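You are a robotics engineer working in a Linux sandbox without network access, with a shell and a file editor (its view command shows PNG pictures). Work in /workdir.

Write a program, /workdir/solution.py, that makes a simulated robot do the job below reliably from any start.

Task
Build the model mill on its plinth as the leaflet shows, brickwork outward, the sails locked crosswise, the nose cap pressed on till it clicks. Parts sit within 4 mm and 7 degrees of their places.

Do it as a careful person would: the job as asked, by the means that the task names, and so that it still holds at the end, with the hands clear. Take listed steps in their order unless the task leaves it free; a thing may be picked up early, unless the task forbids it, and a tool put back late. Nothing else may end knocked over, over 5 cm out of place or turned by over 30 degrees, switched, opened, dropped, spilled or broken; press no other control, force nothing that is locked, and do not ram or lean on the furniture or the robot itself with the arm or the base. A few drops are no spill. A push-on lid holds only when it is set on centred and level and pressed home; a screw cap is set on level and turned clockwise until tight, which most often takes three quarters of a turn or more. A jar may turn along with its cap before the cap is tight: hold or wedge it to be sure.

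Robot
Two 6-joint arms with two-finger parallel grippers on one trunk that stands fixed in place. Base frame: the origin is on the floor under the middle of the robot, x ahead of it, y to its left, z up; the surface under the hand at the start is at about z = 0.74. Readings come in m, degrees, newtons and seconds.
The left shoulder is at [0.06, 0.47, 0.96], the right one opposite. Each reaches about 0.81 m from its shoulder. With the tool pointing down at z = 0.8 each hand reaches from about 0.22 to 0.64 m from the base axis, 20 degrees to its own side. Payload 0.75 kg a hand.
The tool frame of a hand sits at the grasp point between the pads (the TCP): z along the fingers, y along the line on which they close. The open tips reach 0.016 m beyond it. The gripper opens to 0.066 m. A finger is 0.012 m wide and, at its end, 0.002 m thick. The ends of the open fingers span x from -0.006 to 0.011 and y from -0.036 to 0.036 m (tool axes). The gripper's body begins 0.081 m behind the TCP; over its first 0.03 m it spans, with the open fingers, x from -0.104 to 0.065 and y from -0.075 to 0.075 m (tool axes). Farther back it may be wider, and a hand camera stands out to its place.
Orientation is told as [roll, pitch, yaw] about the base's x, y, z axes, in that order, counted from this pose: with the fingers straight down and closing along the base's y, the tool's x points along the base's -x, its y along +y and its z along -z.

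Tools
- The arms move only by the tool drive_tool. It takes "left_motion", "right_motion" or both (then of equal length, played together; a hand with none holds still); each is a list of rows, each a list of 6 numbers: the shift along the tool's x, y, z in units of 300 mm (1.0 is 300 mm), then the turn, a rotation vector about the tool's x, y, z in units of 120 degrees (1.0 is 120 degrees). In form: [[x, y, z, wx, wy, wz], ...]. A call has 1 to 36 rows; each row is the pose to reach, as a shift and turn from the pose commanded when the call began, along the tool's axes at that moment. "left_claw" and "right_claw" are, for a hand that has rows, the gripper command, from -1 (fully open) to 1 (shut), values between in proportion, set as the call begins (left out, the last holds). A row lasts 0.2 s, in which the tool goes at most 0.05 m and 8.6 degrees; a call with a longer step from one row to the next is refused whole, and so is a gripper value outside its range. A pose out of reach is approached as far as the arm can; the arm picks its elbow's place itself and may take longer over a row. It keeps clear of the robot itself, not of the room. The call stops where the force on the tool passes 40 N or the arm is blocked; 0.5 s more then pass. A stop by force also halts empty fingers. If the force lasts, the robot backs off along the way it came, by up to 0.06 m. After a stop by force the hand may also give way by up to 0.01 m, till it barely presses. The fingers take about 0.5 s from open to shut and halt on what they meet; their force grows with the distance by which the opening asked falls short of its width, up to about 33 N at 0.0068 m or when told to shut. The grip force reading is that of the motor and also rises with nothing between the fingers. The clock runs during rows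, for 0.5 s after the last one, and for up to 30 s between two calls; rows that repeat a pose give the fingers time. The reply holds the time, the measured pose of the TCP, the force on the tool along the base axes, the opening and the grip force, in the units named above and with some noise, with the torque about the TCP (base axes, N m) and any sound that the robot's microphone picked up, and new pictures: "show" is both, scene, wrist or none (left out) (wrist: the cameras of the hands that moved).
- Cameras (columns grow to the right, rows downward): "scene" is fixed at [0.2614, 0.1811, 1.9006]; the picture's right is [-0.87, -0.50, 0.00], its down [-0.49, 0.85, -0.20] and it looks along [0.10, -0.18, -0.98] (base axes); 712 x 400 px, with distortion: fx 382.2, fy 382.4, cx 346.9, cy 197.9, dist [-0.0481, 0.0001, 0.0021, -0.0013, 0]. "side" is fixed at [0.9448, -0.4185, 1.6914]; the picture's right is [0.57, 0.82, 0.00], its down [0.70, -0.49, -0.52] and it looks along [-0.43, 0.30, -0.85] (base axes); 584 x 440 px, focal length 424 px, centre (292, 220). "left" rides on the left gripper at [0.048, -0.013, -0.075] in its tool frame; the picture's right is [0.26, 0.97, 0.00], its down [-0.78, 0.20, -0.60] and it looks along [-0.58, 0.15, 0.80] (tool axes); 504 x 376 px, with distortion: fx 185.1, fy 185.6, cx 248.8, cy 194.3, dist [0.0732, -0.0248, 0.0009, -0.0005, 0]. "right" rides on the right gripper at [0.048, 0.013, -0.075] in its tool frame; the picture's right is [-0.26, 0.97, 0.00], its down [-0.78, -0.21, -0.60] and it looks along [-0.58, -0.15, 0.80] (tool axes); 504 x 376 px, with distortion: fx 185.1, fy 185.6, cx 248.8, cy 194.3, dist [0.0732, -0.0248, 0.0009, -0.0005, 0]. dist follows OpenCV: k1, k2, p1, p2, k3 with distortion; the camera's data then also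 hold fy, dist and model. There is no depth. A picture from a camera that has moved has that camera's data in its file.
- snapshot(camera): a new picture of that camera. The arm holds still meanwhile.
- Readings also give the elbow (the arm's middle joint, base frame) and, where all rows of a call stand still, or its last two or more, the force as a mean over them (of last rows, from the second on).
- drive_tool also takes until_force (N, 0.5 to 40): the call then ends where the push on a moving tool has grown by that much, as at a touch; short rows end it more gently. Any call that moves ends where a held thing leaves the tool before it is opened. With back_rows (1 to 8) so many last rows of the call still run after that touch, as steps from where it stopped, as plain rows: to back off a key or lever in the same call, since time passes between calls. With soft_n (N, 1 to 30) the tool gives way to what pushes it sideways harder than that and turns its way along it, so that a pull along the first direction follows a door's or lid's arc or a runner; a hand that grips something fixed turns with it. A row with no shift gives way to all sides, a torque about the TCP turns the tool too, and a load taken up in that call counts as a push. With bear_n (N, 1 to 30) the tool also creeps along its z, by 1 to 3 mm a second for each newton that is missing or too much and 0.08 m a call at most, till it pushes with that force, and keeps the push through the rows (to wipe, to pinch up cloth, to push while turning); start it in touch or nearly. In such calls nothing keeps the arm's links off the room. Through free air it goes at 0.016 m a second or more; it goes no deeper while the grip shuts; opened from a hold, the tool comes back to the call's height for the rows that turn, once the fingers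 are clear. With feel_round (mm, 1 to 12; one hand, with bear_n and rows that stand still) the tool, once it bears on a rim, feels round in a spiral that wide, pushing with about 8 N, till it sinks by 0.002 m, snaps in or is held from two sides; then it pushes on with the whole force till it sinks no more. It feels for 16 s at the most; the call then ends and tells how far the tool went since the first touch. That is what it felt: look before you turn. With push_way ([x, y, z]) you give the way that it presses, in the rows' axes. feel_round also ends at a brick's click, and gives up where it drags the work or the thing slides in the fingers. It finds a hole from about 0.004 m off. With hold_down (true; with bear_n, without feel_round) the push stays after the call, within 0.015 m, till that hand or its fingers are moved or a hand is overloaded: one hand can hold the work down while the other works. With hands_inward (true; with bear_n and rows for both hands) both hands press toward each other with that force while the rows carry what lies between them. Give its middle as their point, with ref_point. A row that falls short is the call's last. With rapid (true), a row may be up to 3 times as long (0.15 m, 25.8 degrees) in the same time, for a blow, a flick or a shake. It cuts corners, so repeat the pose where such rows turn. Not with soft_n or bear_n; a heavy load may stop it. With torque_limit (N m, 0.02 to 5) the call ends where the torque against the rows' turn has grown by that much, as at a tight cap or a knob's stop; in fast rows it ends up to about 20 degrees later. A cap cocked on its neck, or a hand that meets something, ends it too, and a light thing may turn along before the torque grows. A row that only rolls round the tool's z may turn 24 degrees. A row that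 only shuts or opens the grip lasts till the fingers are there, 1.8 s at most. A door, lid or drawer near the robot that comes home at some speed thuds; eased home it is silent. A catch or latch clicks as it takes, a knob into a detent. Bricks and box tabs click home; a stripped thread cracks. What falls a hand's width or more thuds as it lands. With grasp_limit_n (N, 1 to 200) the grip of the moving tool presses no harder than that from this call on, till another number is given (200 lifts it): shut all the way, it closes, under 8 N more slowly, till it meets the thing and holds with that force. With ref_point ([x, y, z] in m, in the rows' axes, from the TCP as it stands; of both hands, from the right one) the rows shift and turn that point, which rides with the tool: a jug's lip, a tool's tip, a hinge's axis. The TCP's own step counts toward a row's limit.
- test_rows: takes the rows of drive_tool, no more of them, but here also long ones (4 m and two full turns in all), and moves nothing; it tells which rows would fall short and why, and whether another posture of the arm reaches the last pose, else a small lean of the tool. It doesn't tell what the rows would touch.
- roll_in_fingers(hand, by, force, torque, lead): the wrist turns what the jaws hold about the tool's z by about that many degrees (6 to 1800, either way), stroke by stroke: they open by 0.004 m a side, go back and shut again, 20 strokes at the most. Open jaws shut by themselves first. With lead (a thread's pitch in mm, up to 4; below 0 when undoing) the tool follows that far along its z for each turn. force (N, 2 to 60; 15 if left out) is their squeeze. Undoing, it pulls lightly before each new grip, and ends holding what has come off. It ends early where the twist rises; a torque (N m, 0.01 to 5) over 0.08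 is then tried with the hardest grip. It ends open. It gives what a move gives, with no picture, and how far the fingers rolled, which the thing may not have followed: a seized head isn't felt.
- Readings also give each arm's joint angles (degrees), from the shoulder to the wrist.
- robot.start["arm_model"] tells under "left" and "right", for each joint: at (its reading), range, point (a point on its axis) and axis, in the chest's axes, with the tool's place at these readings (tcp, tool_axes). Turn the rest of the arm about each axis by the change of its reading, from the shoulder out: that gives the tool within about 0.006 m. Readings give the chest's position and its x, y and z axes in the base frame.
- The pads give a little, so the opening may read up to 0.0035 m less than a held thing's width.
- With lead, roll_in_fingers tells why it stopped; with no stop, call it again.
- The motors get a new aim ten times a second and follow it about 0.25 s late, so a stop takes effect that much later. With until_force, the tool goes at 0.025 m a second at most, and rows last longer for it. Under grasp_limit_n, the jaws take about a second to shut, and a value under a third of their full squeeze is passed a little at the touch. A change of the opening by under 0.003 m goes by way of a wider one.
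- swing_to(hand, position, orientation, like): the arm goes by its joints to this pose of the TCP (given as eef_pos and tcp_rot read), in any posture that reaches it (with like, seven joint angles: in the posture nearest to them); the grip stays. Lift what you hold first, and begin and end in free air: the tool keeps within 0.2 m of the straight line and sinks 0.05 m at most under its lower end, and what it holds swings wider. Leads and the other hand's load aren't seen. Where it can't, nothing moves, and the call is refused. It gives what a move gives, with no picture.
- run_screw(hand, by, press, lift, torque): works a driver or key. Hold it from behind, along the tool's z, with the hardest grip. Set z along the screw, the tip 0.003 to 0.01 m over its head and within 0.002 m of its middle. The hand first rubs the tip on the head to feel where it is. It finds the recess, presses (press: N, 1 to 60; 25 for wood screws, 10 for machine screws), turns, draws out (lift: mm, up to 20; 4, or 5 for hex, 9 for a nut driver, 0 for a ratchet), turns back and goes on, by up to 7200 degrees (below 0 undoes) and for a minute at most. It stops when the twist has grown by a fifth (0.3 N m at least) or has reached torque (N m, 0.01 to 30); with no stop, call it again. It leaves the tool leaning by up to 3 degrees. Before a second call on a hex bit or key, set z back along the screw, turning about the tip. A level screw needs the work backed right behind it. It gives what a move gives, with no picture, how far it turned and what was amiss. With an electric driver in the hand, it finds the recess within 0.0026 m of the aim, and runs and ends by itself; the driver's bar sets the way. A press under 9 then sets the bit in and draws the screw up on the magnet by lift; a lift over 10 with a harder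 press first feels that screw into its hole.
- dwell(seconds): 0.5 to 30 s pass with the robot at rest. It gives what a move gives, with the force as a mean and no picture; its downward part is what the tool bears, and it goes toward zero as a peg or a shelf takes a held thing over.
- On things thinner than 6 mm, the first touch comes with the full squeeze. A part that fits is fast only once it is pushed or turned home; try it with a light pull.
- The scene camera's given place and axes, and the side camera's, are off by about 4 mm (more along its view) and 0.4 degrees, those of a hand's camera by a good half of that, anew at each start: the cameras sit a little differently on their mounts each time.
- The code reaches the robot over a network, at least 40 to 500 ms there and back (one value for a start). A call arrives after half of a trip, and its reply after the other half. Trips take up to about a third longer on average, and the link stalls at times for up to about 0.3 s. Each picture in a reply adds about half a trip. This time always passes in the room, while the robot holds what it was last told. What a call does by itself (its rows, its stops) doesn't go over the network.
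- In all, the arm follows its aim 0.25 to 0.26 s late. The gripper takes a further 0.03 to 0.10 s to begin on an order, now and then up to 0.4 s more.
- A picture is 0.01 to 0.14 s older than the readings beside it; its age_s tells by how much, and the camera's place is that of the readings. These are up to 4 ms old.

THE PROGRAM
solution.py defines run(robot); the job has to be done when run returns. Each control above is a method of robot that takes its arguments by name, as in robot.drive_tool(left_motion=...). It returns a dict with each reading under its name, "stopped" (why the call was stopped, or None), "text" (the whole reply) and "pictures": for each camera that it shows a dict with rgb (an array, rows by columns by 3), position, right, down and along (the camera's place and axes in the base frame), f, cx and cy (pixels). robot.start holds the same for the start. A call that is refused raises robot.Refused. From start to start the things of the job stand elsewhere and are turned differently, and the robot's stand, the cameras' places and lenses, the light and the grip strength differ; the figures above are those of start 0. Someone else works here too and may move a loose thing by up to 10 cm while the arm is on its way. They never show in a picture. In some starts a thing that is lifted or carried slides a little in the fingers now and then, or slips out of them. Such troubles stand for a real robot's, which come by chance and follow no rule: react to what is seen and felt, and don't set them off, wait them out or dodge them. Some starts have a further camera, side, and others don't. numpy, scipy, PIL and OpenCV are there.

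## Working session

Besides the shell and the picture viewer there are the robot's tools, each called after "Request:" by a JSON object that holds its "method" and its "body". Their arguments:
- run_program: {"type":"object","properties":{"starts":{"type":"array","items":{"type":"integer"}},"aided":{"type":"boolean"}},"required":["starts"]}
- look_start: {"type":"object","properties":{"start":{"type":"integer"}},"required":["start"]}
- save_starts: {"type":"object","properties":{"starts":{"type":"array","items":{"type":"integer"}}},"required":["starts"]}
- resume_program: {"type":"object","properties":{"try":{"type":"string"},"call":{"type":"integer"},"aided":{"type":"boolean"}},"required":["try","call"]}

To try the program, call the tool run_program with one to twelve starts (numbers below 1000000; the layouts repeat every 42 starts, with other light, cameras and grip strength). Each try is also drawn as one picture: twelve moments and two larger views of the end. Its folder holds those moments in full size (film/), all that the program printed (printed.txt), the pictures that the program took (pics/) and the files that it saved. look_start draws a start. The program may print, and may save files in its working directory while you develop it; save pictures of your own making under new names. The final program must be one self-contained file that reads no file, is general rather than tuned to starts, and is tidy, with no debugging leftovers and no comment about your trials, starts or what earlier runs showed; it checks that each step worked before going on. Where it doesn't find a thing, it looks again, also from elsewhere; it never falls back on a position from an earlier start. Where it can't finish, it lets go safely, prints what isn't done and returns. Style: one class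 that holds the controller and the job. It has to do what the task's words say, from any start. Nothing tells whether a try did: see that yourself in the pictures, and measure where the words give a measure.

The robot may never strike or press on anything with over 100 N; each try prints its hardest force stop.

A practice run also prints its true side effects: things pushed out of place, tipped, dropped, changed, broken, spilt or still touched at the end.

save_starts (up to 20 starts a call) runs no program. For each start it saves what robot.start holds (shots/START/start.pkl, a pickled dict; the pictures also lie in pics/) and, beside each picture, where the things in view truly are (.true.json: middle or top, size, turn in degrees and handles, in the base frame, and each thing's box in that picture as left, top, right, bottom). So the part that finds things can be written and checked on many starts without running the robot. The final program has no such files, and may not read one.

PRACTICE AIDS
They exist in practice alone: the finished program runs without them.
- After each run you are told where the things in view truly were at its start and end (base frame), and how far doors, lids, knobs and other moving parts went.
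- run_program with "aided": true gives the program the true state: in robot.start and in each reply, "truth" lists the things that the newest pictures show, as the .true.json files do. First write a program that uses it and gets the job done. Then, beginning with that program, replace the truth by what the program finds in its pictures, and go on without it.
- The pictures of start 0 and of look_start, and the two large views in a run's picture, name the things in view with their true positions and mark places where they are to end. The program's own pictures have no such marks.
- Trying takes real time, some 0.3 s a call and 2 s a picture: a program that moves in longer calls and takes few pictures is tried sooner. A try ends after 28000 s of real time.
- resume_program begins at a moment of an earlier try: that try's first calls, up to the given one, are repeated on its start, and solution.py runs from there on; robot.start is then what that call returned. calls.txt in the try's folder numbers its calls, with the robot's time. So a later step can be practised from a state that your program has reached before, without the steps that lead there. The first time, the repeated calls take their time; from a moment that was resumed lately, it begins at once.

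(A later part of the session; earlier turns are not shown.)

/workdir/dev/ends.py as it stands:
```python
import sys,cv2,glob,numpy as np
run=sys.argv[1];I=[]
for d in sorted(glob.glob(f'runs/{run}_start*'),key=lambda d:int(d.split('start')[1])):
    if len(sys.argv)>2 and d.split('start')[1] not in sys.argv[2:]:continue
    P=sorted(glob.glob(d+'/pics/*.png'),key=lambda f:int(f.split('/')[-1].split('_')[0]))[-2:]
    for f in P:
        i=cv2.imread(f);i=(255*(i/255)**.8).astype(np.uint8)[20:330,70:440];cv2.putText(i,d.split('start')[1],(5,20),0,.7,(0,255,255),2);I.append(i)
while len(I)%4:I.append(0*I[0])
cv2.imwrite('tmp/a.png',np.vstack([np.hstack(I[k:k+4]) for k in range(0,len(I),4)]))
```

View /workdir/runs/037_start4668/film.png

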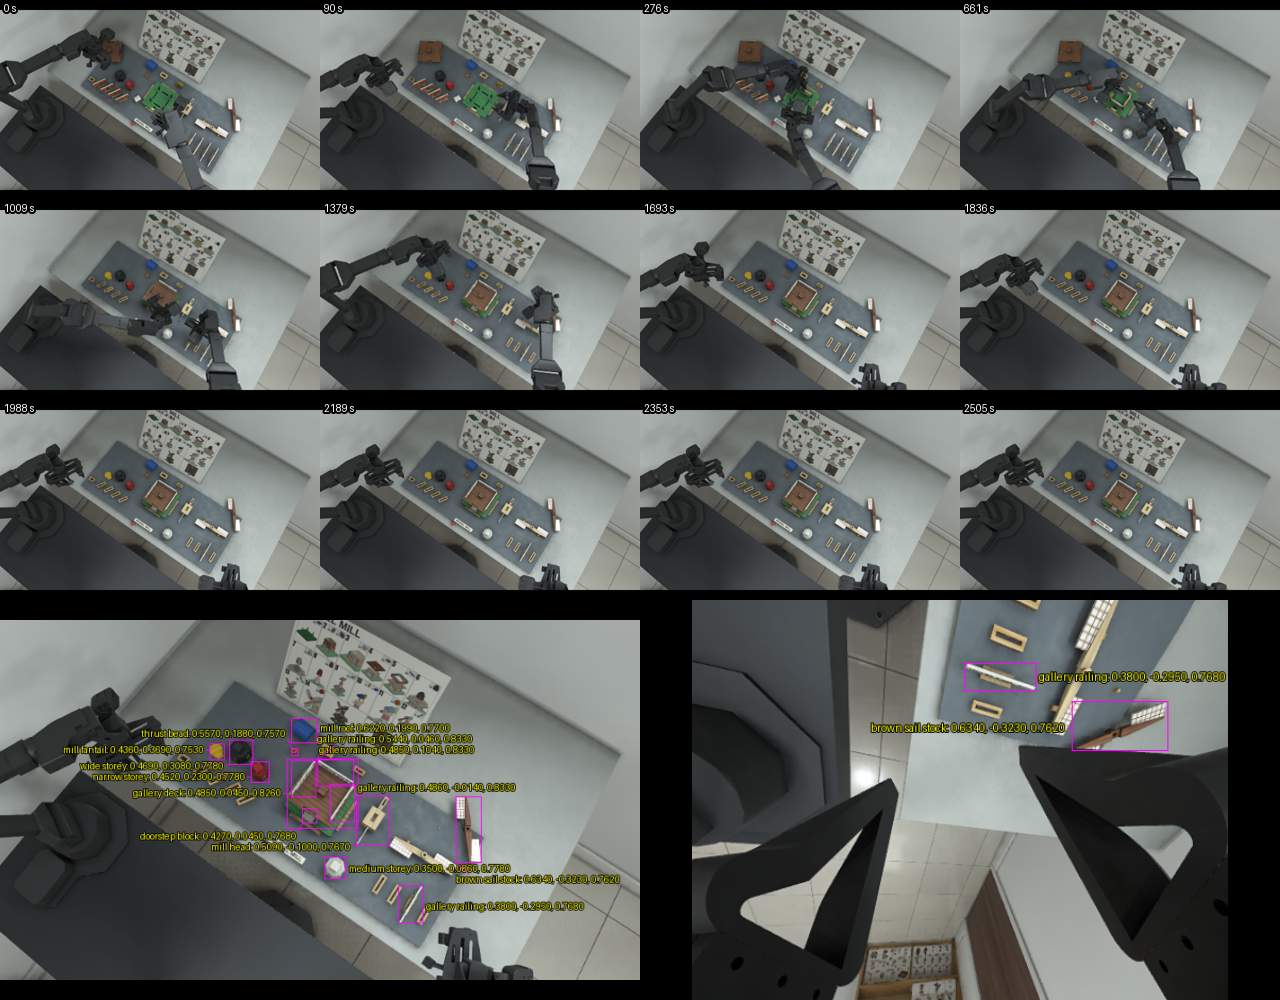

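View /workdir/tmp/lasts037.png

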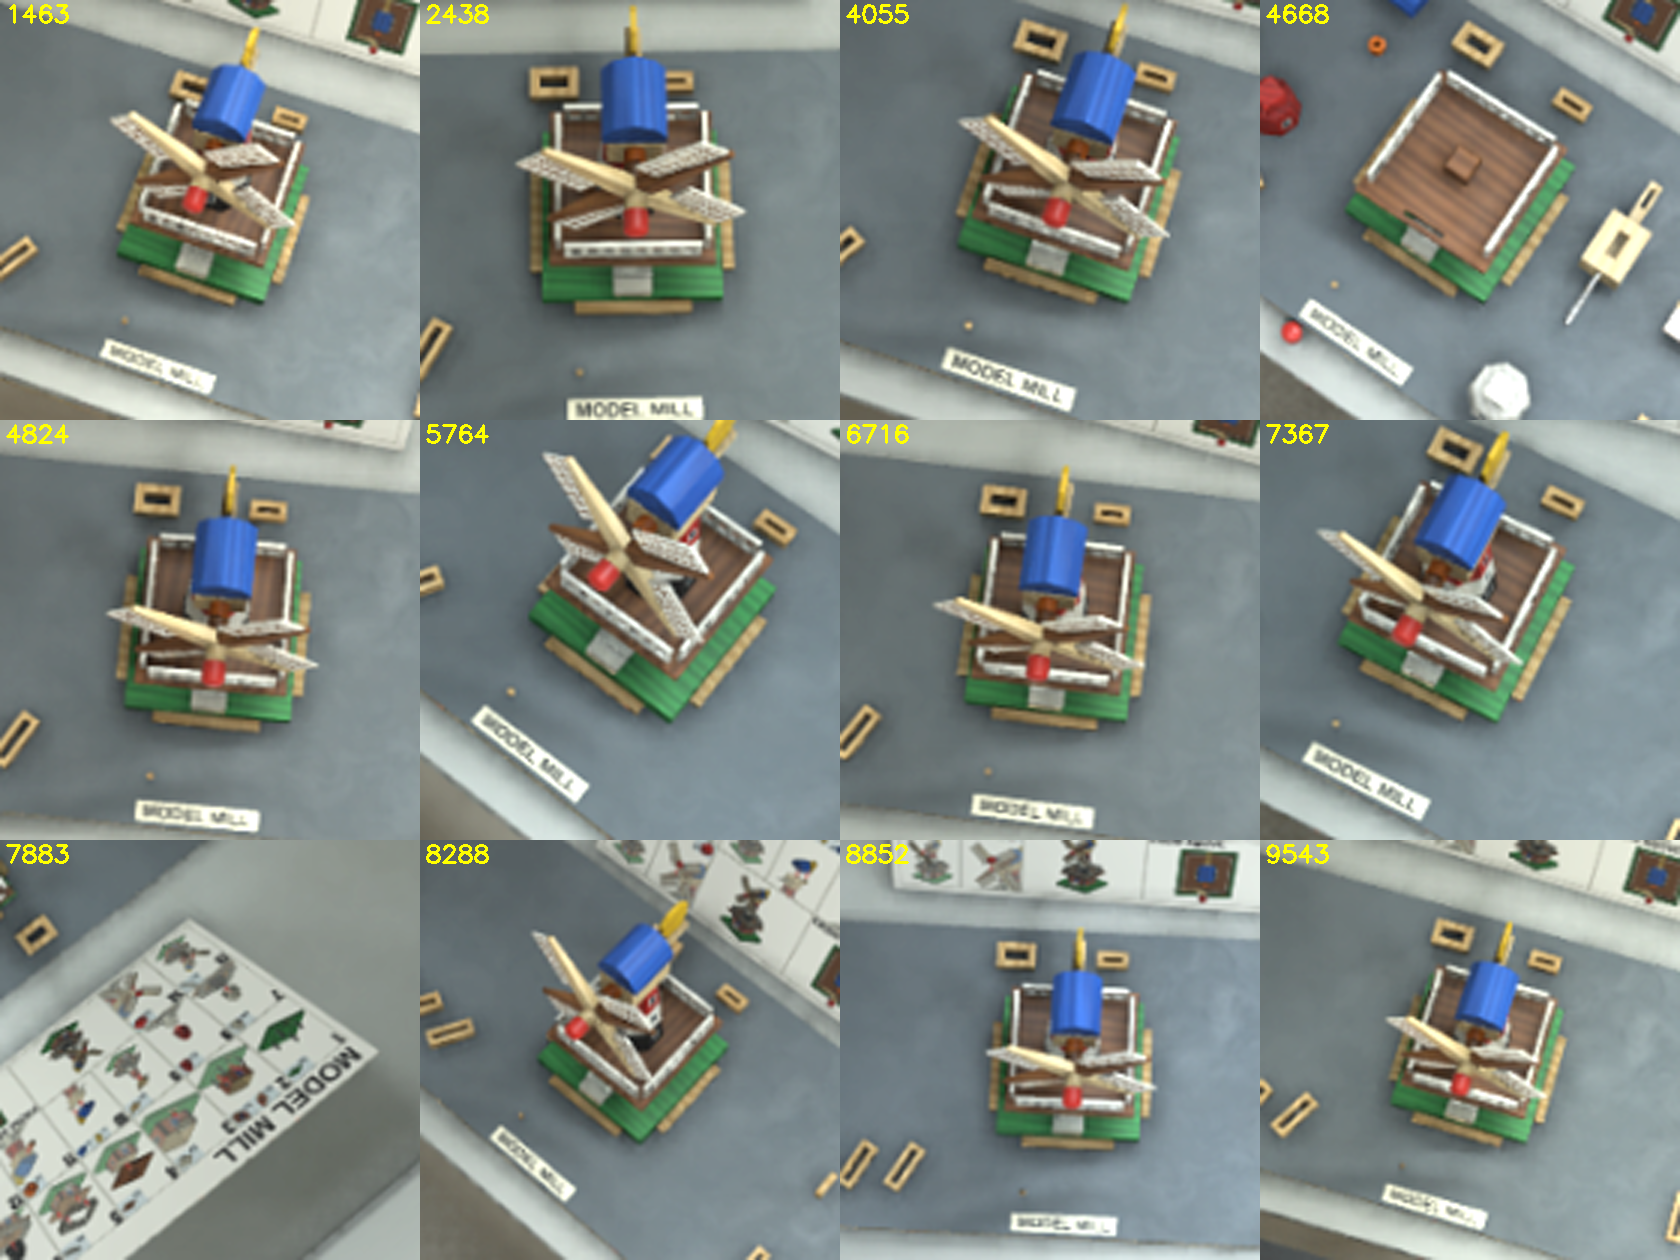

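```bash
cd /workdir && cat src/g_search.py; grep -n "claw" runs/037_start4668/calls.txt | sed -n '1,400p' | awk '{print substr($0,1,150)}' | tail -n 30; head -c 600 runs/037_start4668/calls.txt
```

```text
    # ------------------------------------------------------------ finding things

    def refine(self, thing, guess, deviations, views):
        """Lays the model of a fixed thing on the pictures; gives its score and pose."""
        fit = align(thing.model, [self.sight(view, guess, thing) for view in views], np.diag(deviations ** 2), self.random)
        return fit.score, guess @ fit.move

    def find_mat(self):
        """Finds the green plinth and the mat that it stands on; the mat's pose then anchors the estimate."""
        spots = level_grid((0.2, 0.85), (-0.45, 0.45), 5 * MM) + Z * (TABLE_HEIGHT + MAT_THICKNESS)
        for camera in (self.cameras + [arm.camera for arm in self.arms]) * 2:
            view = self.snapshot(camera)
            pixels = project(view, carry(inverse(view.pose), spots + PLINTH_ON_MAT[:3, 3]))
            green = cv2.blur(np.float32(look_up(view, tint_of(view, ("green",)), pixels)), (30, 30))
            guess = pose(spots.reshape(-1, 3)[green.argmax()]) @ PLINTH_ON_MAT
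            score, frame = self.refine(self.plinth, guess, spread((6, 6, 1), (0.1, 0.1, 2)), [view])
            if score > DOUBTFUL:
                _, frame = self.refine(self.mat, frame @ inverse(PLINTH_ON_MAT), spread((3, 3, 1), (0.1, 0.1, 1)), [view])
                self.put(self.mat, frame, spread(0, 0))
                self.put(self.plinth, frame @ PLINTH_ON_MAT, spread((0.6, 0.6, 0.3), (0.1, 0.1, 0.4)))
                self.room = [(shape(SURROUNDINGS, pitch=500), frame), (shape(ROBOT_STAND, pitch=500), np.eye(4))]
                self.track(view, self.mat, needed=DOUBTFUL)
                return
        raise Trouble("the plinth was not found")

    def guesses(self, view, thing, frames, shifts, tolerance):
        """For each pose, its best shift and how well the picture bears that out; the best come first."""
        back, blockers = inverse(view.pose), self.sight(view, frames[0], thing)[2]
        tint, found = tint_of(view, thing.model.colours), []
        for frame in frames:
            edges = visible_edges(view, thing.model, back @ frame, blockers, 110)
            pixels = project(view, np.float32(carry(back @ frame, edges.points) + (shifts @ back[:3, :3].T)[:, None]))
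            scores = edge_support(view, edges, pixels, tolerance, tint) @ edges.weight / (edges.weight.sum() + 4)
            found.append((scores.max(), shifted(frame, shifts[scores.argmax()])))
        return sorted(found, key=lambda guess: -guess[0])

    def find_leaflet(self, views):
        """Places the leaflet's easel, which the arms have to keep clear of; unseen, it is taken to be close by."""
        frames = [self.mat.value @ place(240, 0, -11, yaw) for yaw in range(-18, 19, 3)]
        shifts = level_grid((-0.07, 0.09), (-0.18, 0.18), 7 * MM).reshape(-1, 3)
        best = DOUBTFUL, self.mat.value @ place(190, 0, -11)
        for _, guess in [guess for view in views for guess in self.guesses(view, self.leaflet, frames, shifts, 3)[:2]]:
            best = max(best, self.refine(self.leaflet, guess, spread(4, 1), views), key=lambda choice: choice[0])
        self.put(self.leaflet, best[1], spread(0, 0))

    def ground(self, points, but, ceiling=np.inf):
        """The height of the table, or of what is on it, at the places of the points."""
        heights = np.full(len(points), self.mat.value[2, 3] - MAT_THICKNESS)
        for thing in self.things():
            if thing not in (but, self.leaflet) and not thing.holder:
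                near = np.linalg.norm((points - self.middle(thing))[:, :2], axis=1) < thing.model.radius
                if near.any():
                    heights[near] = np.maximum(heights[near], top_of(thing.model, thing.value, points[near], ceiling))
        return heights

    def relief(self, thing, spot, reach):
        """A quick stand-in for `ground` around a spot at which the thing is."""
        pitch, half = 2 * MM, thing.model.radius + reach
        grid = spot + level_grid((-half, half), (-half, half), pitch)
        heights = self.ground(grid.reshape(-1, 3), thing, spot[2] + 30 * MM).reshape(grid.shape[:2])
        return lambda points: heights[tuple(np.clip(np.int32((points - grid[0, 0])[:, :2] / pitch + 0.5), 0, len(grid) - 1).T)]

    def ways_to_lie(self, thing, spot, reach):
        """Poses that the thing may have within reach of a spot."""
        model = thing.model
        count = max(24 // sum(like[2, 2] > 0 for like in model.likenesses), 1)
        around = spot + level_grid(*[span(2 * model.radius + reach)] * 2, 4 * MM).reshape(-1, 3)
        ground = self.relief(thing, spot, reach)
        heights = ground(around[np.linalg.norm(around - spot, axis=1) < model.radius + reach / 2])
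        uneven, frames = np.ptp(heights) > 2 * MM, []
        for rest in model.rests:
            for turn in spins(24)[:count if abs(rest[2, 2]) > 0.99 else 24, :3, :3] @ rest:
                frame = pose(spot - turn @ model.centre, turn)
                kept = [shifted(frame, Z * (np.median(heights) - carry(frame, model.corners)[:, 2].min()))]
                for shift in np.array([0 * X, X, -X, Y, -Y]) * 0.6 * reach if uneven else ():
                    new = come_to_rest(model, shifted(frame, shift), ground)
                    if all(np.abs(carry(new - old, model.corners)[:, 2]).max() > 5 * MM for old in kept):
                        kept.append(new)
                frames += kept
        return frames, uneven

    def unexplained(self, view, thing):
        """The pixels that show none of the other known things."""
        free = np.ones(view.rgb.shape[:2], np.uint8)
        bare = 1 if thing.model.colours[0] == "white" else 2  # the mat's label counts as bare mat unless the thing is white too
        for other, frame in view.fingers + self.blockers(view, thing):
            for solid in other.solids[bare if other is self.mat.model else 0:]:
                corners = carry(frame, solid)
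                if corners[:, 2].min() > 0:
                    cv2.fillConvexPoly(free, cv2.convexHull(np.int32(project(view, corners))), 0)
        return cv2.erode(free, np.ones((3, 3), np.uint8), iterations=2 if view.camera.holder else 1)

    def likely_spots(self, thing, views, count):
        """Places on the table where the pictures show the thing's colour among edges, and no known thing."""
        model, pitch = thing.model, 5 * MM
        spots = carry(self.mat.value, level_grid(*TABLE_AREA, pitch))
        heights = self.ground(spots.reshape(-1, 3), thing).reshape(spots.shape[:2])
        spots[..., 2] = cv2.medianBlur(np.float32(heights), 5) + (model.high - model.low).min() / 2
        total, weights = 0, 0.05
        for view in views:
            points = carry(inverse(view.pose), spots)
            pixels, scale = project(view, points), view.focal[0] / np.linalg.norm(points, axis=2)
            seen = in_sight(Record(**{**vars(view), "fingers": []}), points.reshape(-1, 3), []).reshape(scale.shape)
            steep = np.maximum(unit(view.pose[:3, 3] - spots)[..., 2], 0) ** 2
            free = self.unexplained(view, thing)
            weight = seen * look_up(view, free, pixels) * np.minimum(scale * MM, 1) * steep
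            distances = np.array([cv2.distanceTransform(layer | 1 - free, cv2.DIST_L2, 3) for layer in edge_distances(view)])
            busy = np.mean(look_up(view, distances, pixels, slice(None)) < 0.8 * scale * min(model.radius, 30 * MM) + 1, 0)
            total = total + weight * busy ** 3 * look_up(view, tint_of(view, model.colours[:1]), pixels) / 255
            weights = weights + weight
        blur = 0.3 * model.radius / pitch
        likelihood = cv2.GaussianBlur(np.float32(total / weights), (0, 0), blur, borderType=cv2.BORDER_CONSTANT)
        room = self.clearance(np.insert(spots.reshape(-1, 1, 3), 3, 0, 2), [thing, self.mat], furniture=False)
        likelihood[room.reshape(scale.shape) < 0.5 * min(model.radius, 24 * MM)] *= 0.5
        likelihood[(np.abs(carry(inverse(self.leaflet.value), spots) - 0.2 * X) < 0.21).all(2)] = 0
        for spot in thing.false_spots:
            likelihood[np.linalg.norm(spots - spot, axis=2) < 25 * MM] *= 0.2
        self.likelihood = likelihood.copy()  # DEV
        for _ in range(count):
            best = np.unravel_index(likelihood.argmax(), likelihood.shape)
            if likelihood[best] > 0.02:
                yield spots[best]
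            likelihood[np.linalg.norm(spots - spots[best], axis=2) < max(model.radius, 30 * MM)] = 0

    def judge(self, thing, guess, deviations, views):
        """Refines a guess in the pictures that show it best; gives its score and pose."""
        model = thing.model
        sights = [self.sight(view, guess, thing) for view in self.best_views(thing, carry(guess, model.centre), views)]
        factor = adjoint(pose(model.centre, guess[:3, :3].T)) * deviations
        fit = align(model, sights, factor @ factor.T, self.random)
        frame = guess @ fit.move
        paint = paint_match(model, [self.sight(view, frame, thing) for view in views if model.patches])
        for other in self.things():
            if other is not thing:
                inside = depth_outside(model.planes, carry(inverse(frame) @ self.where(other), other.model.skin)) < -3.5 * MM
                if inside.sum() > 2 or np.linalg.norm(carry(frame, model.centre) - self.middle(other)) < 9 * MM:
                    return 0, frame
        return fit.score * (0.3 + 0.7 * paint) * fit.length / (fit.length + 10), frame

    def best_views(self, thing, centre, views):
        def worth(view):
            points = carry(inverse(view.pose), centre + box(1, 1, (0, 0.5)) * thing.model.radius)
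            seen = in_sight(view, points, self.sight(view, pose(centre), thing)[2])
            return seen.mean() ** 2 * view.focal[0] / np.linalg.norm(points[0])

        worths = np.array([worth(view) for view in views])
        return [views[k] for k in np.argsort(-worths)[:3] if worths[k] > 0.3 * worths.max()]

    def identify(self, thing, spot, views):
        """The best of the ways in which the thing may lie at about that spot: its score and pose."""
        model, best = thing.model, (0, None)
        reach = max(0.4 * model.radius, 13 * MM)
        frames, uneven = self.ways_to_lie(thing, spot, reach)
        deviations = spread(3, (5, 5, 6)) if uneven else spread((3, 3, 1.5), (2.5, 2.5, 6))
        masks = {view: self.unexplained(view, thing) for view in self.best_views(thing, spot, views)}
        for view in list(masks)[:1]:
            tolerance = max(2.5, 0.14 * model.radius * view.focal[0] / np.linalg.norm(spot - view.pose[:3, 3]))
            shifts = level_grid((-reach, reach), (-reach, reach), reach / 5).reshape(-1, 3)
            guesses, tried = self.guesses(view, thing, frames, shifts, tolerance), []
            for score, guess in guesses:
                repeated = any(((old @ model.likenesses) * guess)[:, :3, :3].sum((1, 2)).max() > 2.86 for old in tried)
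                if score > max(0.2, 0.7 * guesses[0][0]) and len(tried) < 8 and not repeated:
                    tried.append(guess)
                    score, frame = self.judge(thing, guess, deviations, views)
                    new = max(look_up(seen, mask, project(seen, carry(inverse(seen.pose) @ frame, model.skin))).mean()
                              for seen, mask in masks.items())
                    best = max(best, (score * min(new / 0.6, 1), frame), key=lambda choice: choice[0])
        return best

    def find(self, thing, views, needed, anywhere):
        """Looks for a part in the pictures: in its holders, then all over the table."""
        choices = [self.judge(thing, self.mat.value @ holder, spread(1.5, 1.5), views) for holder in thing.holders]
        choices = [(score + 0.1, frame) for score, frame in choices if score > DOUBTFUL] + [(0, None)]
        for spot in self.likely_spots(thing, views, 5) if anywhere and max(score for score, _ in choices) < SURE + 0.1 else ():
            choices.append(self.identify(thing, spot, views))
            if choices[-1][0] > SURE + 0.2:
                break
        score, frame = max(choices, key=lambda choice: choice[0])
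        thing.score = score  # DEV
        if score > needed:
            self.put(thing, frame, spread(2, min(0.1 / thing.model.radius, 5)))
            thing.doubts = int(score < SURE + 0.15)

    def find_missing(self, views):
        """Looks for the large parts first; they then help to place the pictures in which the rest is sought."""
        def rank(thing):
            return len(thing.holders) < 4, -thing.model.radius, "door" not in thing.name

        for thing in sorted(self.parts, key=rank):
            if not thing.known and thing.model.radius > 30 * MM:
                self.find(thing, views, SURE + 0.1, anywhere=len(thing.holders) < 4)
        self.study_again(views)
        for thing in sorted(self.parts, key=lambda thing: -thing.model.radius):
            if not thing.known:
                self.find(thing, views, SURE - 0.1, anywhere=True)

    def look_over(self, spots, distance):
        """Pictures of places on the table from above, each by the hand on that side."""
        views = []
        for spot in spots:
            arm = self.arms[int(spot[1] < self.mat.value[1, 3] / 2)]
            if np.linalg.norm((self.other(arm).tool[:3, 3] - spot)[:2]) < 0.25:
                self.go_home(self.other(arm))
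            if self.face(arm, spot, [distance, distance + 0.04], lambda ways: 5 * (1 - ways[:, 2])):
                views.append(self.look(arm.camera))
        return views

    def survey(self):
        for arm in self.arms:
            self.regain_aim(arm)
            self.calibrate_camera(arm)
            self.go_home(arm)
        self.find_mat()
        self.find_leaflet([self.look(camera) for camera in self.cameras])
        views = [self.look(camera) for camera in self.cameras]
        for arm in self.arms:
            for way in ((0, 0.3, 1), (-1, -0.3, 0.7), (0.2, 1, 0.6), (-0.6, 0.6, 1)):
                way = unit(np.multiply(way, (1, arm.side, 1)))
                if self.face(arm, self.plinth.value[:3, 3], [0.11, 0.14], lambda ways: 6 * (1 - ways @ way)):
                    view = self.snapshot(arm.camera)
                    self.track(view, self.plinth, SLACKS[:1] * 6, needed=SURE + 0.1)
                    self.study(view)
            views += self.look_over(carry(self.mat.value, np.array([(x, y * arm.side, 0) for x, y in SURVEY]) * MM), 0.17)
            self.go_home(arm)
            self.calibrate_camera(arm)
        self.views = views  # DEV
        self.find_missing(views)
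        for thing in self.parts:
            if not thing.known or thing.doubts and thing.model.radius < 30 * MM:
                with contextlib.suppress(Trouble):
                    self.locate(thing)

    def search(self, thing):
        """Looks for a lost part: at likely spots, then all over the table, from where it last was outward."""
        for arm in self.arms:
            self.go_home(arm)
            if not arm.load:
                self.set_gap(arm, WIDEST)
        last = np.r_[self.middle(thing)[:2], self.mat.value[2, 3]]
        views = [self.look(camera) for camera in self.cameras]
        everywhere = carry(self.mat.value, np.array([(x, y * side, 0) for x, y in SURVEY for side in (1, -1)]) * MM)
        for spots in [*self.likely_spots(thing, views, 3), last], everywhere:
            for spot in sorted(spots, key=lambda spot: np.linalg.norm(spot - last)):
                views += self.look_over([spot], 0.15)
                self.find(thing, views[-2:], SURE + 0.1, anywhere=True)
                if thing.known:
                    return
        self.find(thing, views, SURE - 0.1, anywhere=True)
        if not thing.known:
            raise Trouble(f"the {thing.name} was not found")
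1 1.6 s swing_to
2 2.1 s snapshot
3 5.2 s drive_tool
4 6.4 s swing_to
5 6.8 s snapshot
6 11.0 s drive_tool
7 11.5 s snapshot
8 12.6 s snapshot
9 13.3 s snapshot
10 15.1 s snapshot
11 15.8 s snapshot
12 20.3 s drive_tool
13 20.8 s snapshot
14 24.8 s drive_tool
15 25.3 s snapshot
16 31.2 s drive_tool
17 31.7 s snapshot
18 35.2 s drive_tool
19 35.6 s snapshot
20 38.8 s drive_tool
21 39.3 s snapshot
22 43.9 s drive_tool
23 44.4 s snapshot
24 47.5 s drive_tool
25 48.0 s snapshot
26 51.0 s drive_tool
27 51.5 s snapshot
28 54.4 s drive_tool
29 54.9 s snapshot
30 58.2 s drive_tool
31 58.7 s snapshot
3
```

```bash
cd /workdir && cat src/e_estimate.py
```

```text
# ---------------------------------------------------------------- the controller and the job

SURE, DOUBTFUL = 0.5, 0.3  # shares of a thing's edges that a picture has to bear out
HOVER = 15 * MM  # how far before its first gate a part is brought
THROUGH = 3.5 * MM  # how far past a gate a part has to be seen
SLACKS = spread(0.05, 0.05), spread(2, 5), spread(6, 15)  # how far a thing may have strayed since it was last seen
SLACKS_IN_PLACE = SLACKS[0], spread(2, 2)  # the same for a part of the mill
SLIDING = np.array([1, 0.15, 1, 0.2, 1, 0.2])  # how freely a held thing shifts along, and turns about, the tool's axes
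THREADED = np.array([0.1, 0.1, 1, 0.3, 0.3, 1])  # the same for a thing on the shaft, in its own axes


class Trouble(Exception):
    """A step did not work."""


class MillBuilder:
    """Keeps one joint estimate of the arms, cameras and parts, and builds the mill step by step."""

    def __init__(self, robot):
        self.robot = robot
        self.random = np.random.default_rng(0)
        self.unknowns, self.covariance = [], np.zeros((0, 0))
        self.fingers = [fixture(*finger_outline(side)) for side in (1, -1)]
        self.cameras = [self.new_camera(name, camera_pose(picture), spread(8, 0.5))
                        for name, picture in robot.start["pictures"].items() if name not in ("left", "right")]
        self.arms = [self.new_arm("left", 1), self.new_arm("right", -1)]
        self.steps = [Record(name=name, model=model, base=base, seat=seat, holders=holders)
                      for name, model, base, seat, holders in kit()]
        self.mat, self.plinth = self.new_thing("mat", mat_model()), self.new_thing("plinth", plinth_model())
        self.leaflet, self.jaws = self.new_thing("leaflet", leaflet_model()), self.new_thing("jaws", jaws_model())
        self.parts = [self.new_thing(step.name, step.model, step.holders) for step in self.steps]
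        for step, thing in zip(self.steps, self.parts):
            thing.moves_left = 4 * (step.base != "plinth" and len(step.holders) < 4)
        self.built = {"plinth": self.plinth}
        self.room, self.failures, self.clicked = [], 0, False
        self.note(robot.start)

    # ------------------------------------------------------------ the estimate

    def unknown(self, value, deviations, **more):
        """Adds six numbers to the estimate: a vector, or the twist of a pose."""
        count = len(self.covariance)
        self.covariance = np.pad(self.covariance, (0, 6))
        self.covariance[count:, count:] = np.diag(np.square(deviations))
        self.unknowns.append(Record(value=value, rows=slice(count, count + 6), **more))
        return self.unknowns[-1]

    def new_camera(self, name, frame, deviations, holder=None):
        return self.unknown(frame, deviations, name=name, holder=holder, mat_colour=np.array([84.0, 90.0, 92.0]))

    def new_thing(self, name, model, holders=()):
        return self.unknown(np.eye(4), spread(0, 0), name=name, model=model, holders=holders, holder=None,
                            known=False, doubts=0, false_spots=[], base=None, freedom=1)

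    def new_arm(self, name, side):
        shoulder = np.array([0.06, 0.47 * side, 0.96])
        arm = Record(name=name, side=side, shoulder=shoulder, joints=np.zeros(6), bias=np.zeros(6),
                     load=None, width=0.0, wear=0, lost_aim=True, way_back=None,
                     commanded=self.read_pose(name, self.robot.start), home=np.array([-25 * side, -27, 122, 0, 75, 0]) * DEG,
                     base=self.unknown(pose(shoulder), spread((10, 10, 6), 0.6)),
                     offsets=self.unknown(np.zeros(6), JOINT_ERRORS),
                     flex=self.unknown(np.zeros(6), np.array([0, 0.1, 0.15, 0.5, 0.5, 0]) * DEG),
                     play=self.unknown(np.zeros(6), PLAY))
        lens = inverse(arm.commanded) @ camera_pose(self.robot.start["pictures"][name])
        arm.camera = self.new_camera(name, lens, spread((1.4, 1.4, 2.8), 0.3), arm)
        return arm

    @staticmethod
    def read_pose(name, reply):
        turn = Rotation.from_euler("xyz", reply[f"{name}_tcp_rot"], degrees=True).as_matrix()
        return pose(reply[f"{name}_eef_pos"], turn @ POINTING_DOWN)

    def note(self, reply):
        self.clicked |= bool(re.search("heard.*(snap|click)", reply["text"]))
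        for arm in self.arms:
            arm.gap = reply[f"{arm.name}_finger_gap"]
            self.note_pose(arm, self.read_pose(arm.name, reply))

    def note_pose(self, arm, reading):
        """Takes a new reading; the play in the joints changes the more, the farther they have turned."""
        joints = joints_for(arm.shoulder, reading)
        keep = 0.98 * np.exp(-np.abs(joints - arm.joints).max() / (10 * DEG))
        arm.reading, arm.joints, arm.torques = reading, joints, weight_torques(joint_frames(arm.shoulder, joints))
        arm.play.value = arm.play.value * keep
        self.covariance[arm.play.rows] *= keep
        self.covariance[:, arm.play.rows] *= keep
        self.loosen(arm.play, PLAY * np.sqrt(1 - keep ** 2))
        self.loosen(arm.offsets, np.array([0.02, 0.02, 0.03, 0.06, 0.06, 0.08]) * DEG * (1 - keep))
        self.loosen(arm.base, spread(0.2, 0.01) * (1 - keep))
        self.update_tool(arm)

    def update_tool(self, arm):
        arm.error = arm.offsets.value + arm.flex.value * arm.torques
        frames = joint_frames(0, arm.joints + arm.error)
        arm.tool = nudged(arm.base.value @ frames[-1], arm.play.value)
        arm.rates = np.zeros((6, len(self.covariance)))
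        arm.rates[:, arm.offsets.rows] = tool_rates(frames)
        arm.rates[:, arm.flex.rows] = tool_rates(frames) * arm.torques
        arm.rates[:, arm.base.rows] = adjoint(inverse(frames[-1]))
        arm.rates[:, arm.play.rows] = np.eye(6)

    @staticmethod
    def where(item):
        return item.holder.tool @ item.value if item.holder else item.value

    def middle(self, thing):
        return carry(self.where(thing), thing.model.centre)

    def rates(self, item):
        """The item's twist in the room for a change of each estimated number."""
        rates = adjoint(inverse(item.value)) @ item.holder.rates if item.holder else np.zeros((6, len(self.covariance)))
        rates[:, item.rows] += np.eye(6)
        return rates

    def loosen(self, item, deviations):
        """Admits that the item may have changed by so much."""
        self.covariance[item.rows, item.rows] += np.diag(np.square(deviations))

    @staticmethod
    def straying(thing, slack):
        """Six twists by which a thing may have strayed about its middle, or slid in the fingers."""
        if thing.holder:
            return adjoint(inverse(thing.value) @ pose(PINCH)) * slack * SLIDING
        return adjoint(pose(thing.model.centre)) * slack * thing.freedom

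    def sway(self, items, frame, twists):
        """Admits that the items may have moved as one, by twists in the axes of the frame."""
        factor = np.zeros((len(self.covariance), 6))
        for item in items:
            factor[item.rows] = adjoint(inverse(item.value) @ frame) @ twists
        self.covariance += factor @ factor.T

    def with_riders(self, thing):
        return [thing] + [rider for part in self.parts if part.base is thing for rider in self.with_riders(part)]

    def unsettle(self, thing, slack):
        self.sway(self.with_riders(thing), thing.value, self.straying(thing, slack))

    def unsettle_mat(self, millimetres):
        """The mat anchors the estimate, so if it was dragged, it is the robot and the cameras that moved."""
        twists = np.diag(spread(X + Y, 0.15 * Z)) * millimetres
        self.sway([arm.base for arm in self.arms] + self.cameras, self.mat.value, twists)

    def redefine(self, thing, value, rates):
        thing.value = value
        self.covariance[thing.rows] = rates @ self.covariance
        self.covariance[:, thing.rows] = self.covariance @ rates.T

    def put(self, thing, frame, deviations):
        """Starts the estimate of a thing afresh."""
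        thing.holder, thing.known, thing.doubts, thing.freedom = None, True, 0, 1
        self.redefine(thing, frame, 0 * self.rates(thing))
        self.unsettle(thing, deviations)

    def hand_to(self, thing, arm):
        """From now on the thing goes with that hand, or with none."""
        frame, rates = self.where(thing), self.rates(thing)
        if arm:
            frame = inverse(arm.tool) @ frame
            rates -= adjoint(inverse(frame)) @ arm.rates
            arm.load, arm.wear = thing, 0
        if thing.holder:
            thing.holder.load = None
        thing.holder = arm
        self.redefine(thing, frame, rates)

    def things(self):
        return [thing for thing in (self.plinth, self.mat, self.leaflet, *self.parts) if thing.known]

    def other(self, arm):
        return self.arms[arm is self.arms[0]]

    # ------------------------------------------------------------ looking

    def snapshot(self, camera):
        view = view_of(self.robot.snapshot(camera=camera.name)["pictures"][camera.name], camera.mat_colour)
        view.camera, view.pose, view.scores = camera, self.where(camera), {}
        view.reading = camera.holder and camera.holder.reading
        back = inverse(view.pose)
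        view.fingers = [(finger, back @ arm.tool @ pose(Y * side * arm.gap / 2))
                        for arm in self.arms for finger, side in zip(self.fingers, (1, -1))]
        balls = np.vstack([self.body(arm) for arm in self.arms if arm is not camera.holder])
        view.arms = np.c_[carry(back, balls[:, :3]), balls[:, 3] - 4 * MM][balls[:, 3] > 30 * MM]
        if self.mat.known:
            spots = carry(back @ self.mat.value, np.c_[self.random.uniform(-MAT_HALF, MAT_HALF, (300, 2)), np.zeros(300)])
            spots = spots[in_sight(view, spots, self.blockers(view, self.mat))]
            if len(spots) > 40:
                view.mat_colour = camera.mat_colour = np.median(look_up(view, view.rgb, project(view, spots)), 0)
        return view

    def blockers(self, view, but):
        back = inverse(view.pose)
        return [(thing.model, back @ self.where(thing)) for thing in self.things() if thing is not but]

    def sight(self, view, frame, thing):
        """The view, the pose in its camera's axes, and the things that may stand in the way."""
        frame, blockers = inverse(view.pose) @ frame, self.blockers(view, thing)
        centre = carry(frame, thing.model.centre)
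        others = np.array([carry(at, other.centre) for other, at in blockers]).reshape(-1, 3)
        aside = np.linalg.norm(others - np.outer(np.clip(others @ centre / (centre @ centre), 0, 1), centre), axis=1)
        return view, frame, [pair for pair, gap in zip(blockers, aside) if gap < pair[0].radius + 1.3 * thing.model.radius]

    def track(self, view, thing, slacks=SLACKS[:1], needed=SURE):
        """Corrects the estimate by what the picture shows of one thing, if it bears the thing out.
        The farther the thing would have to have leapt, the better the match has to be."""
        sight = self.sight(view, self.where(thing), thing)
        rates = self.rates(thing) - adjoint(inverse(sight[1])) @ self.rates(view.camera)
        sizes, eye = thing.model.high - thing.model.low, unit(inverse(sight[1])[:3, 3] - thing.model.centre)
        edge_on = sizes.min() < 0.15 * sizes.max() and abs(eye[sizes.argmin()]) < 0.3
        best = None
        for slack in slacks:
            strays = self.straying(thing, slack)
            expected = rates @ self.covariance @ rates.T + strays @ strays.T
            fit = align(thing.model, [sight], expected, self.random)
            leap = np.linalg.norm(carry(fit.move, thing.model.corners) - thing.model.corners, axis=1).max()
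            if not best or fit.score > best.score + 0.06 + min(leap, 5 * slack[0], 18 * MM) / (100 * MM):
                best = Record(**vars(fit), slack=slack, expected=expected)
            if best.score > SURE + 0.25 * (not edge_on) or best.length < 50:
                break
        if best.score > needed:
            self.unsettle(thing, best.slack * (thing is not self.mat))
            prior = np.linalg.inv(best.expected)
            gain = self.covariance @ rates.T @ prior
            change = gain @ twist_between(np.eye(4), best.move)
            self.covariance -= gain @ (best.expected - np.linalg.inv(prior + best.information)) @ gain.T
            self.covariance = (self.covariance + self.covariance.T) / 2
            for item in self.unknowns:
                item.value = (nudged if item.value.ndim == 2 else np.add)(item.value, change[item.rows])
            for arm in self.arms:
                self.update_tool(arm)
            view.pose = self.where(view.camera)
        return best

    def look(self, camera, *focus):
        return self.study(self.snapshot(camera), *focus)

    def study(self, view, *focus, most=6):
        """Tracks the things in focus, and the largest of the others; if none of them match, the arm is doubted."""
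        def prominence(thing):
            skin = carry(inverse(view.pose) @ self.where(thing), thing.model.skin)
            nearness = np.mean(in_picture(view, project(view, skin)) / np.linalg.norm(skin, axis=1))
            return thing.model.radius * view.focal[0] * nearness

        sizes = {thing: prominence(thing) for thing in self.things()
                 if thing not in (self.leaflet, *focus) and not thing.holder}
        others = [thing for thing in sizes if sizes[thing] > 3]
        others.sort(key=lambda thing: -sizes[thing] * (1 + 9 * (thing is self.plinth)))
        for thing in others[:most] + list(focus):
            slacks = SLACKS_IN_PLACE if thing in self.built.values() and thing.freedom is not THREADED else SLACKS
            if thing.holder and (thing.holder is not view.camera.holder or thing.holder.width < THIN):
                slacks = slacks[:2]
            fit = self.track(view, thing, slacks if thing in focus else slacks[:1])
            if fit.score > SURE:
                thing.doubts = 0
            elif fit.score < DOUBTFUL and fit.length > 50:
                thing.doubts += 1
            if fit.length > 30:
                view.scores[thing] = fit.score
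        if view.camera.holder and len(view.scores) > 1 and max(view.scores.values()) < SURE:
            self.loosen(view.camera.holder.base, spread(2, 0.2))
            self.loosen(view.camera.holder.offsets, JOINT_ERRORS / 4)
        return view

    def study_again(self, views, *focus):
        """Goes over earlier pictures with what has become known since."""
        for view in views:
            arm = view.camera.holder
            if arm:
                reading = arm.reading
                self.note_pose(arm, view.reading)
            view.pose = self.where(view.camera)
            self.study(view, *focus, most=0 if focus else 9)
            if arm:
                self.note_pose(arm, reading)

    def calibrate_camera(self, arm):
        """Finds how the camera sits on the hand from the open fingers in its picture."""
        view = self.snapshot(arm.camera)
        view.fingers = []
        self.put(self.jaws, np.eye(4), spread(0, 0))
        self.jaws.holder = arm
        self.unsettle(self.jaws, spread(0.15, 0.5) / SLIDING)
        return self.track(view, self.jaws, needed=DOUBTFUL).score > DOUBTFUL
```

```bash
cd /workdir && awk '$2>1150 && $2<1480' runs/037_start4668/calls.txt | awk '{printf "%s:%s:%s ", $1,$2,substr($4,1,2)}'; echo; ls runs/037_start4668/pics/*.png | sed 's/.*\///' | sort -n | awk '{printf "%s ", $1}' | sed 's/.png//g' | tail -c 2500; python3 dev/ends.py 037 7883 9543 8288 1463; cp tmp/a.png tmp/ends037.png
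```

```text
543:1150.1:sn 544:1151.1:sn 545:1155.2:dr 546:1162.6:dr 547:1163.0:sn 548:1165.8:dr 549:1166.3:sn 550:1168.4:dr 551:1170.0:dr 552:1172.3:dr 553:1172.8:sn 554:1174.0:sn 555:1178.0:dr 556:1178.5:sn 557:1184.4:dr 558:1184.8:sn 559:1191.2:dr 560:1195.1:dr 561:1196.6:dr 562:1197.1:sn 563:1198.0:sn 564:1203.1:dr 565:1203.5:sn 566:1214.3:dr 567:1214.8:sn 568:1220.2:dr 569:1222.0:dr 570:1222.5:sn 571:1230.1:dr 572:1232.3:dr 573:1232.8:sn 574:1233.7:sn 575:1237.6:dr 576:1239.7:dr 577:1240.1:sn 578:1250.5:dr 579:1252.5:dr 580:1253.0:sn 581:1259.5:dr 582:1259.9:sn 583:1266.8:dr 584:1270.8:dr 585:1271.4:sn 586:1272.2:sn 587:1276.3:dr 588:1278.6:dr 589:1279.1:sn 590:1285.2:dr 591:1287.3:dr 592:1287.8:sn 593:1294.3:dr 594:1296.1:dr 595:1296.6:sn 596:1303.1:dr 597:1308.3:dr 598:1308.7:sn 599:1309.7:sn 600:1313.9:dr 601:1315.9:dr 602:1316.3:sn 603:1327.3:dr 604:1327.8:sn 605:1340.1:dr 606:1342.0:dr 607:1342.5:sn 608:1352.2:dr 609:1352.7:sn 610:1358.3:dr 611:1360.9:dr 612:1361.3:sn 613:1365.0:dr 614:1365.5:sn 615:1371.1:dr 616:1373.7:dr 617:1374.2:sn 618:1378.8:dr 619:1381.5:dr 620:1385.5:dr 621:1386.0:sn 622:1386.9:sn 623:1390.7:dr 624:1393.5:dr 625:1394.0:sn 626:1404.8:dr 627:1406.6:dr 628:1407.1:sn 629:1412.9:dr 630:1415.7:dr 631:1416.2:sn 632:1422.3:dr 633:1424.7:dr 634:1427.9:dr 635:1429.9:dr 636:1430.4:sn 637:1431.2:sn 638:1435.6:dr 639:1437.5:dr 640:1437.9:sn 641:1449.4:dr 642:1449.9:sn 643:1456.2:dr 644:1457.9:dr 645:1458.4:sn 646:1463.5:dr 647:1467.5:dr 648:1468.0:sn 649:1468.8:sn 650:1473.6:dr 651:1474.0:sn 
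left 357_right 362_right 367_left 368_right 375_right 379_left 380_right 382_right 384_left 385_right 388_right 390_left 391_right 396_right 398_right 402_left 403_right 405_left 407_left 411_left 413_left 415_left 420_left 423_right 424_left 426_left 427_right 431_right 433_right 437_left 438_right 441_left 444_left 447_left 449_left 451_left 455_left 460_right 461_left 463_left 464_right 470_right 472_right 476_left 477_right 481_right 483_right 485_right 489_right 494_left 495_right 500_right 501_left 508_left 510_left 514_right 515_left 520_right 522_right 524_right 530_right 534_right 537_left 542_left 545_left 548_left 556_left 560_right 561_left 563_left 564_right 568_right 570_right 574_left 575_right 579_right 581_right 583_right 589_right 595_left 596_right 598_right 599_left 602_left 604_left 608_right 609_left 611_right 614_right 618_scene 619_side 621_right 623_right 626_right 629_scene 630_side 633_right 636_left 638_left 641_scene 642_side 645_left 648_right 651_right 654_scene 655_side 658_right 660_right 663_left 665_left 668_left 670_left 673_left 678_scene 679_side 682_left 685_right 688_right 693_scene 694_side 697_right 699_left 702_left 705_scene 706_side 708_left 711_right 713_right 716_scene 717_side 720_right 722_left 724_left 728_scene 729_side 732_left 735_right 738_right 742_scene 743_side 746_right 749_left 752_left 756_scene 757_side 760_left 762_left 765_left 768_scene 769_side 771_left 774_right 776_right 780_scene 781_side 784_right 787_left 790_left 794_scene 795_side 798_left 800_left 802_left 804_scene 805_side 808_left 810_left 812_right 814_right 817_scene 818_side 820_right 822_right 824_right 827_scene 828_side 831_right 833_right 835_right 838_scene 839_side 841_right 844_right 846_right 848_scene 849_side 852_right 855_left 858_left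 862_scene 863_side 866_left 868_right 871_right 876_scene 877_side 880_right 882_left 884_left 888_scene 889_side 891_left 893_left 896_left 898_left 900_left 903_scene 904_side 907_left 910_right 913_right 918_scene 919_side 922_right 925_left 927_left 932_left 936_left 938_left 943_scene 944_side 947_left 950_right 953_right 958_scene 959_side 962_right 964_left 967_left 971_scene 972_side 974_left 977_right 979_right 983_scene 984_side 987_right 990_left 992_left 996_scene 997_side 1000_left 1003_left 1005_left 1007_scene 1008_side 1010_left 1012_left 1014_left 1016_left 1018_left 1020_scene 1021_side 1024_left 1026_left 1029_left 1031_scene 1032_side 1035_left 1038_right 1042_right 
```

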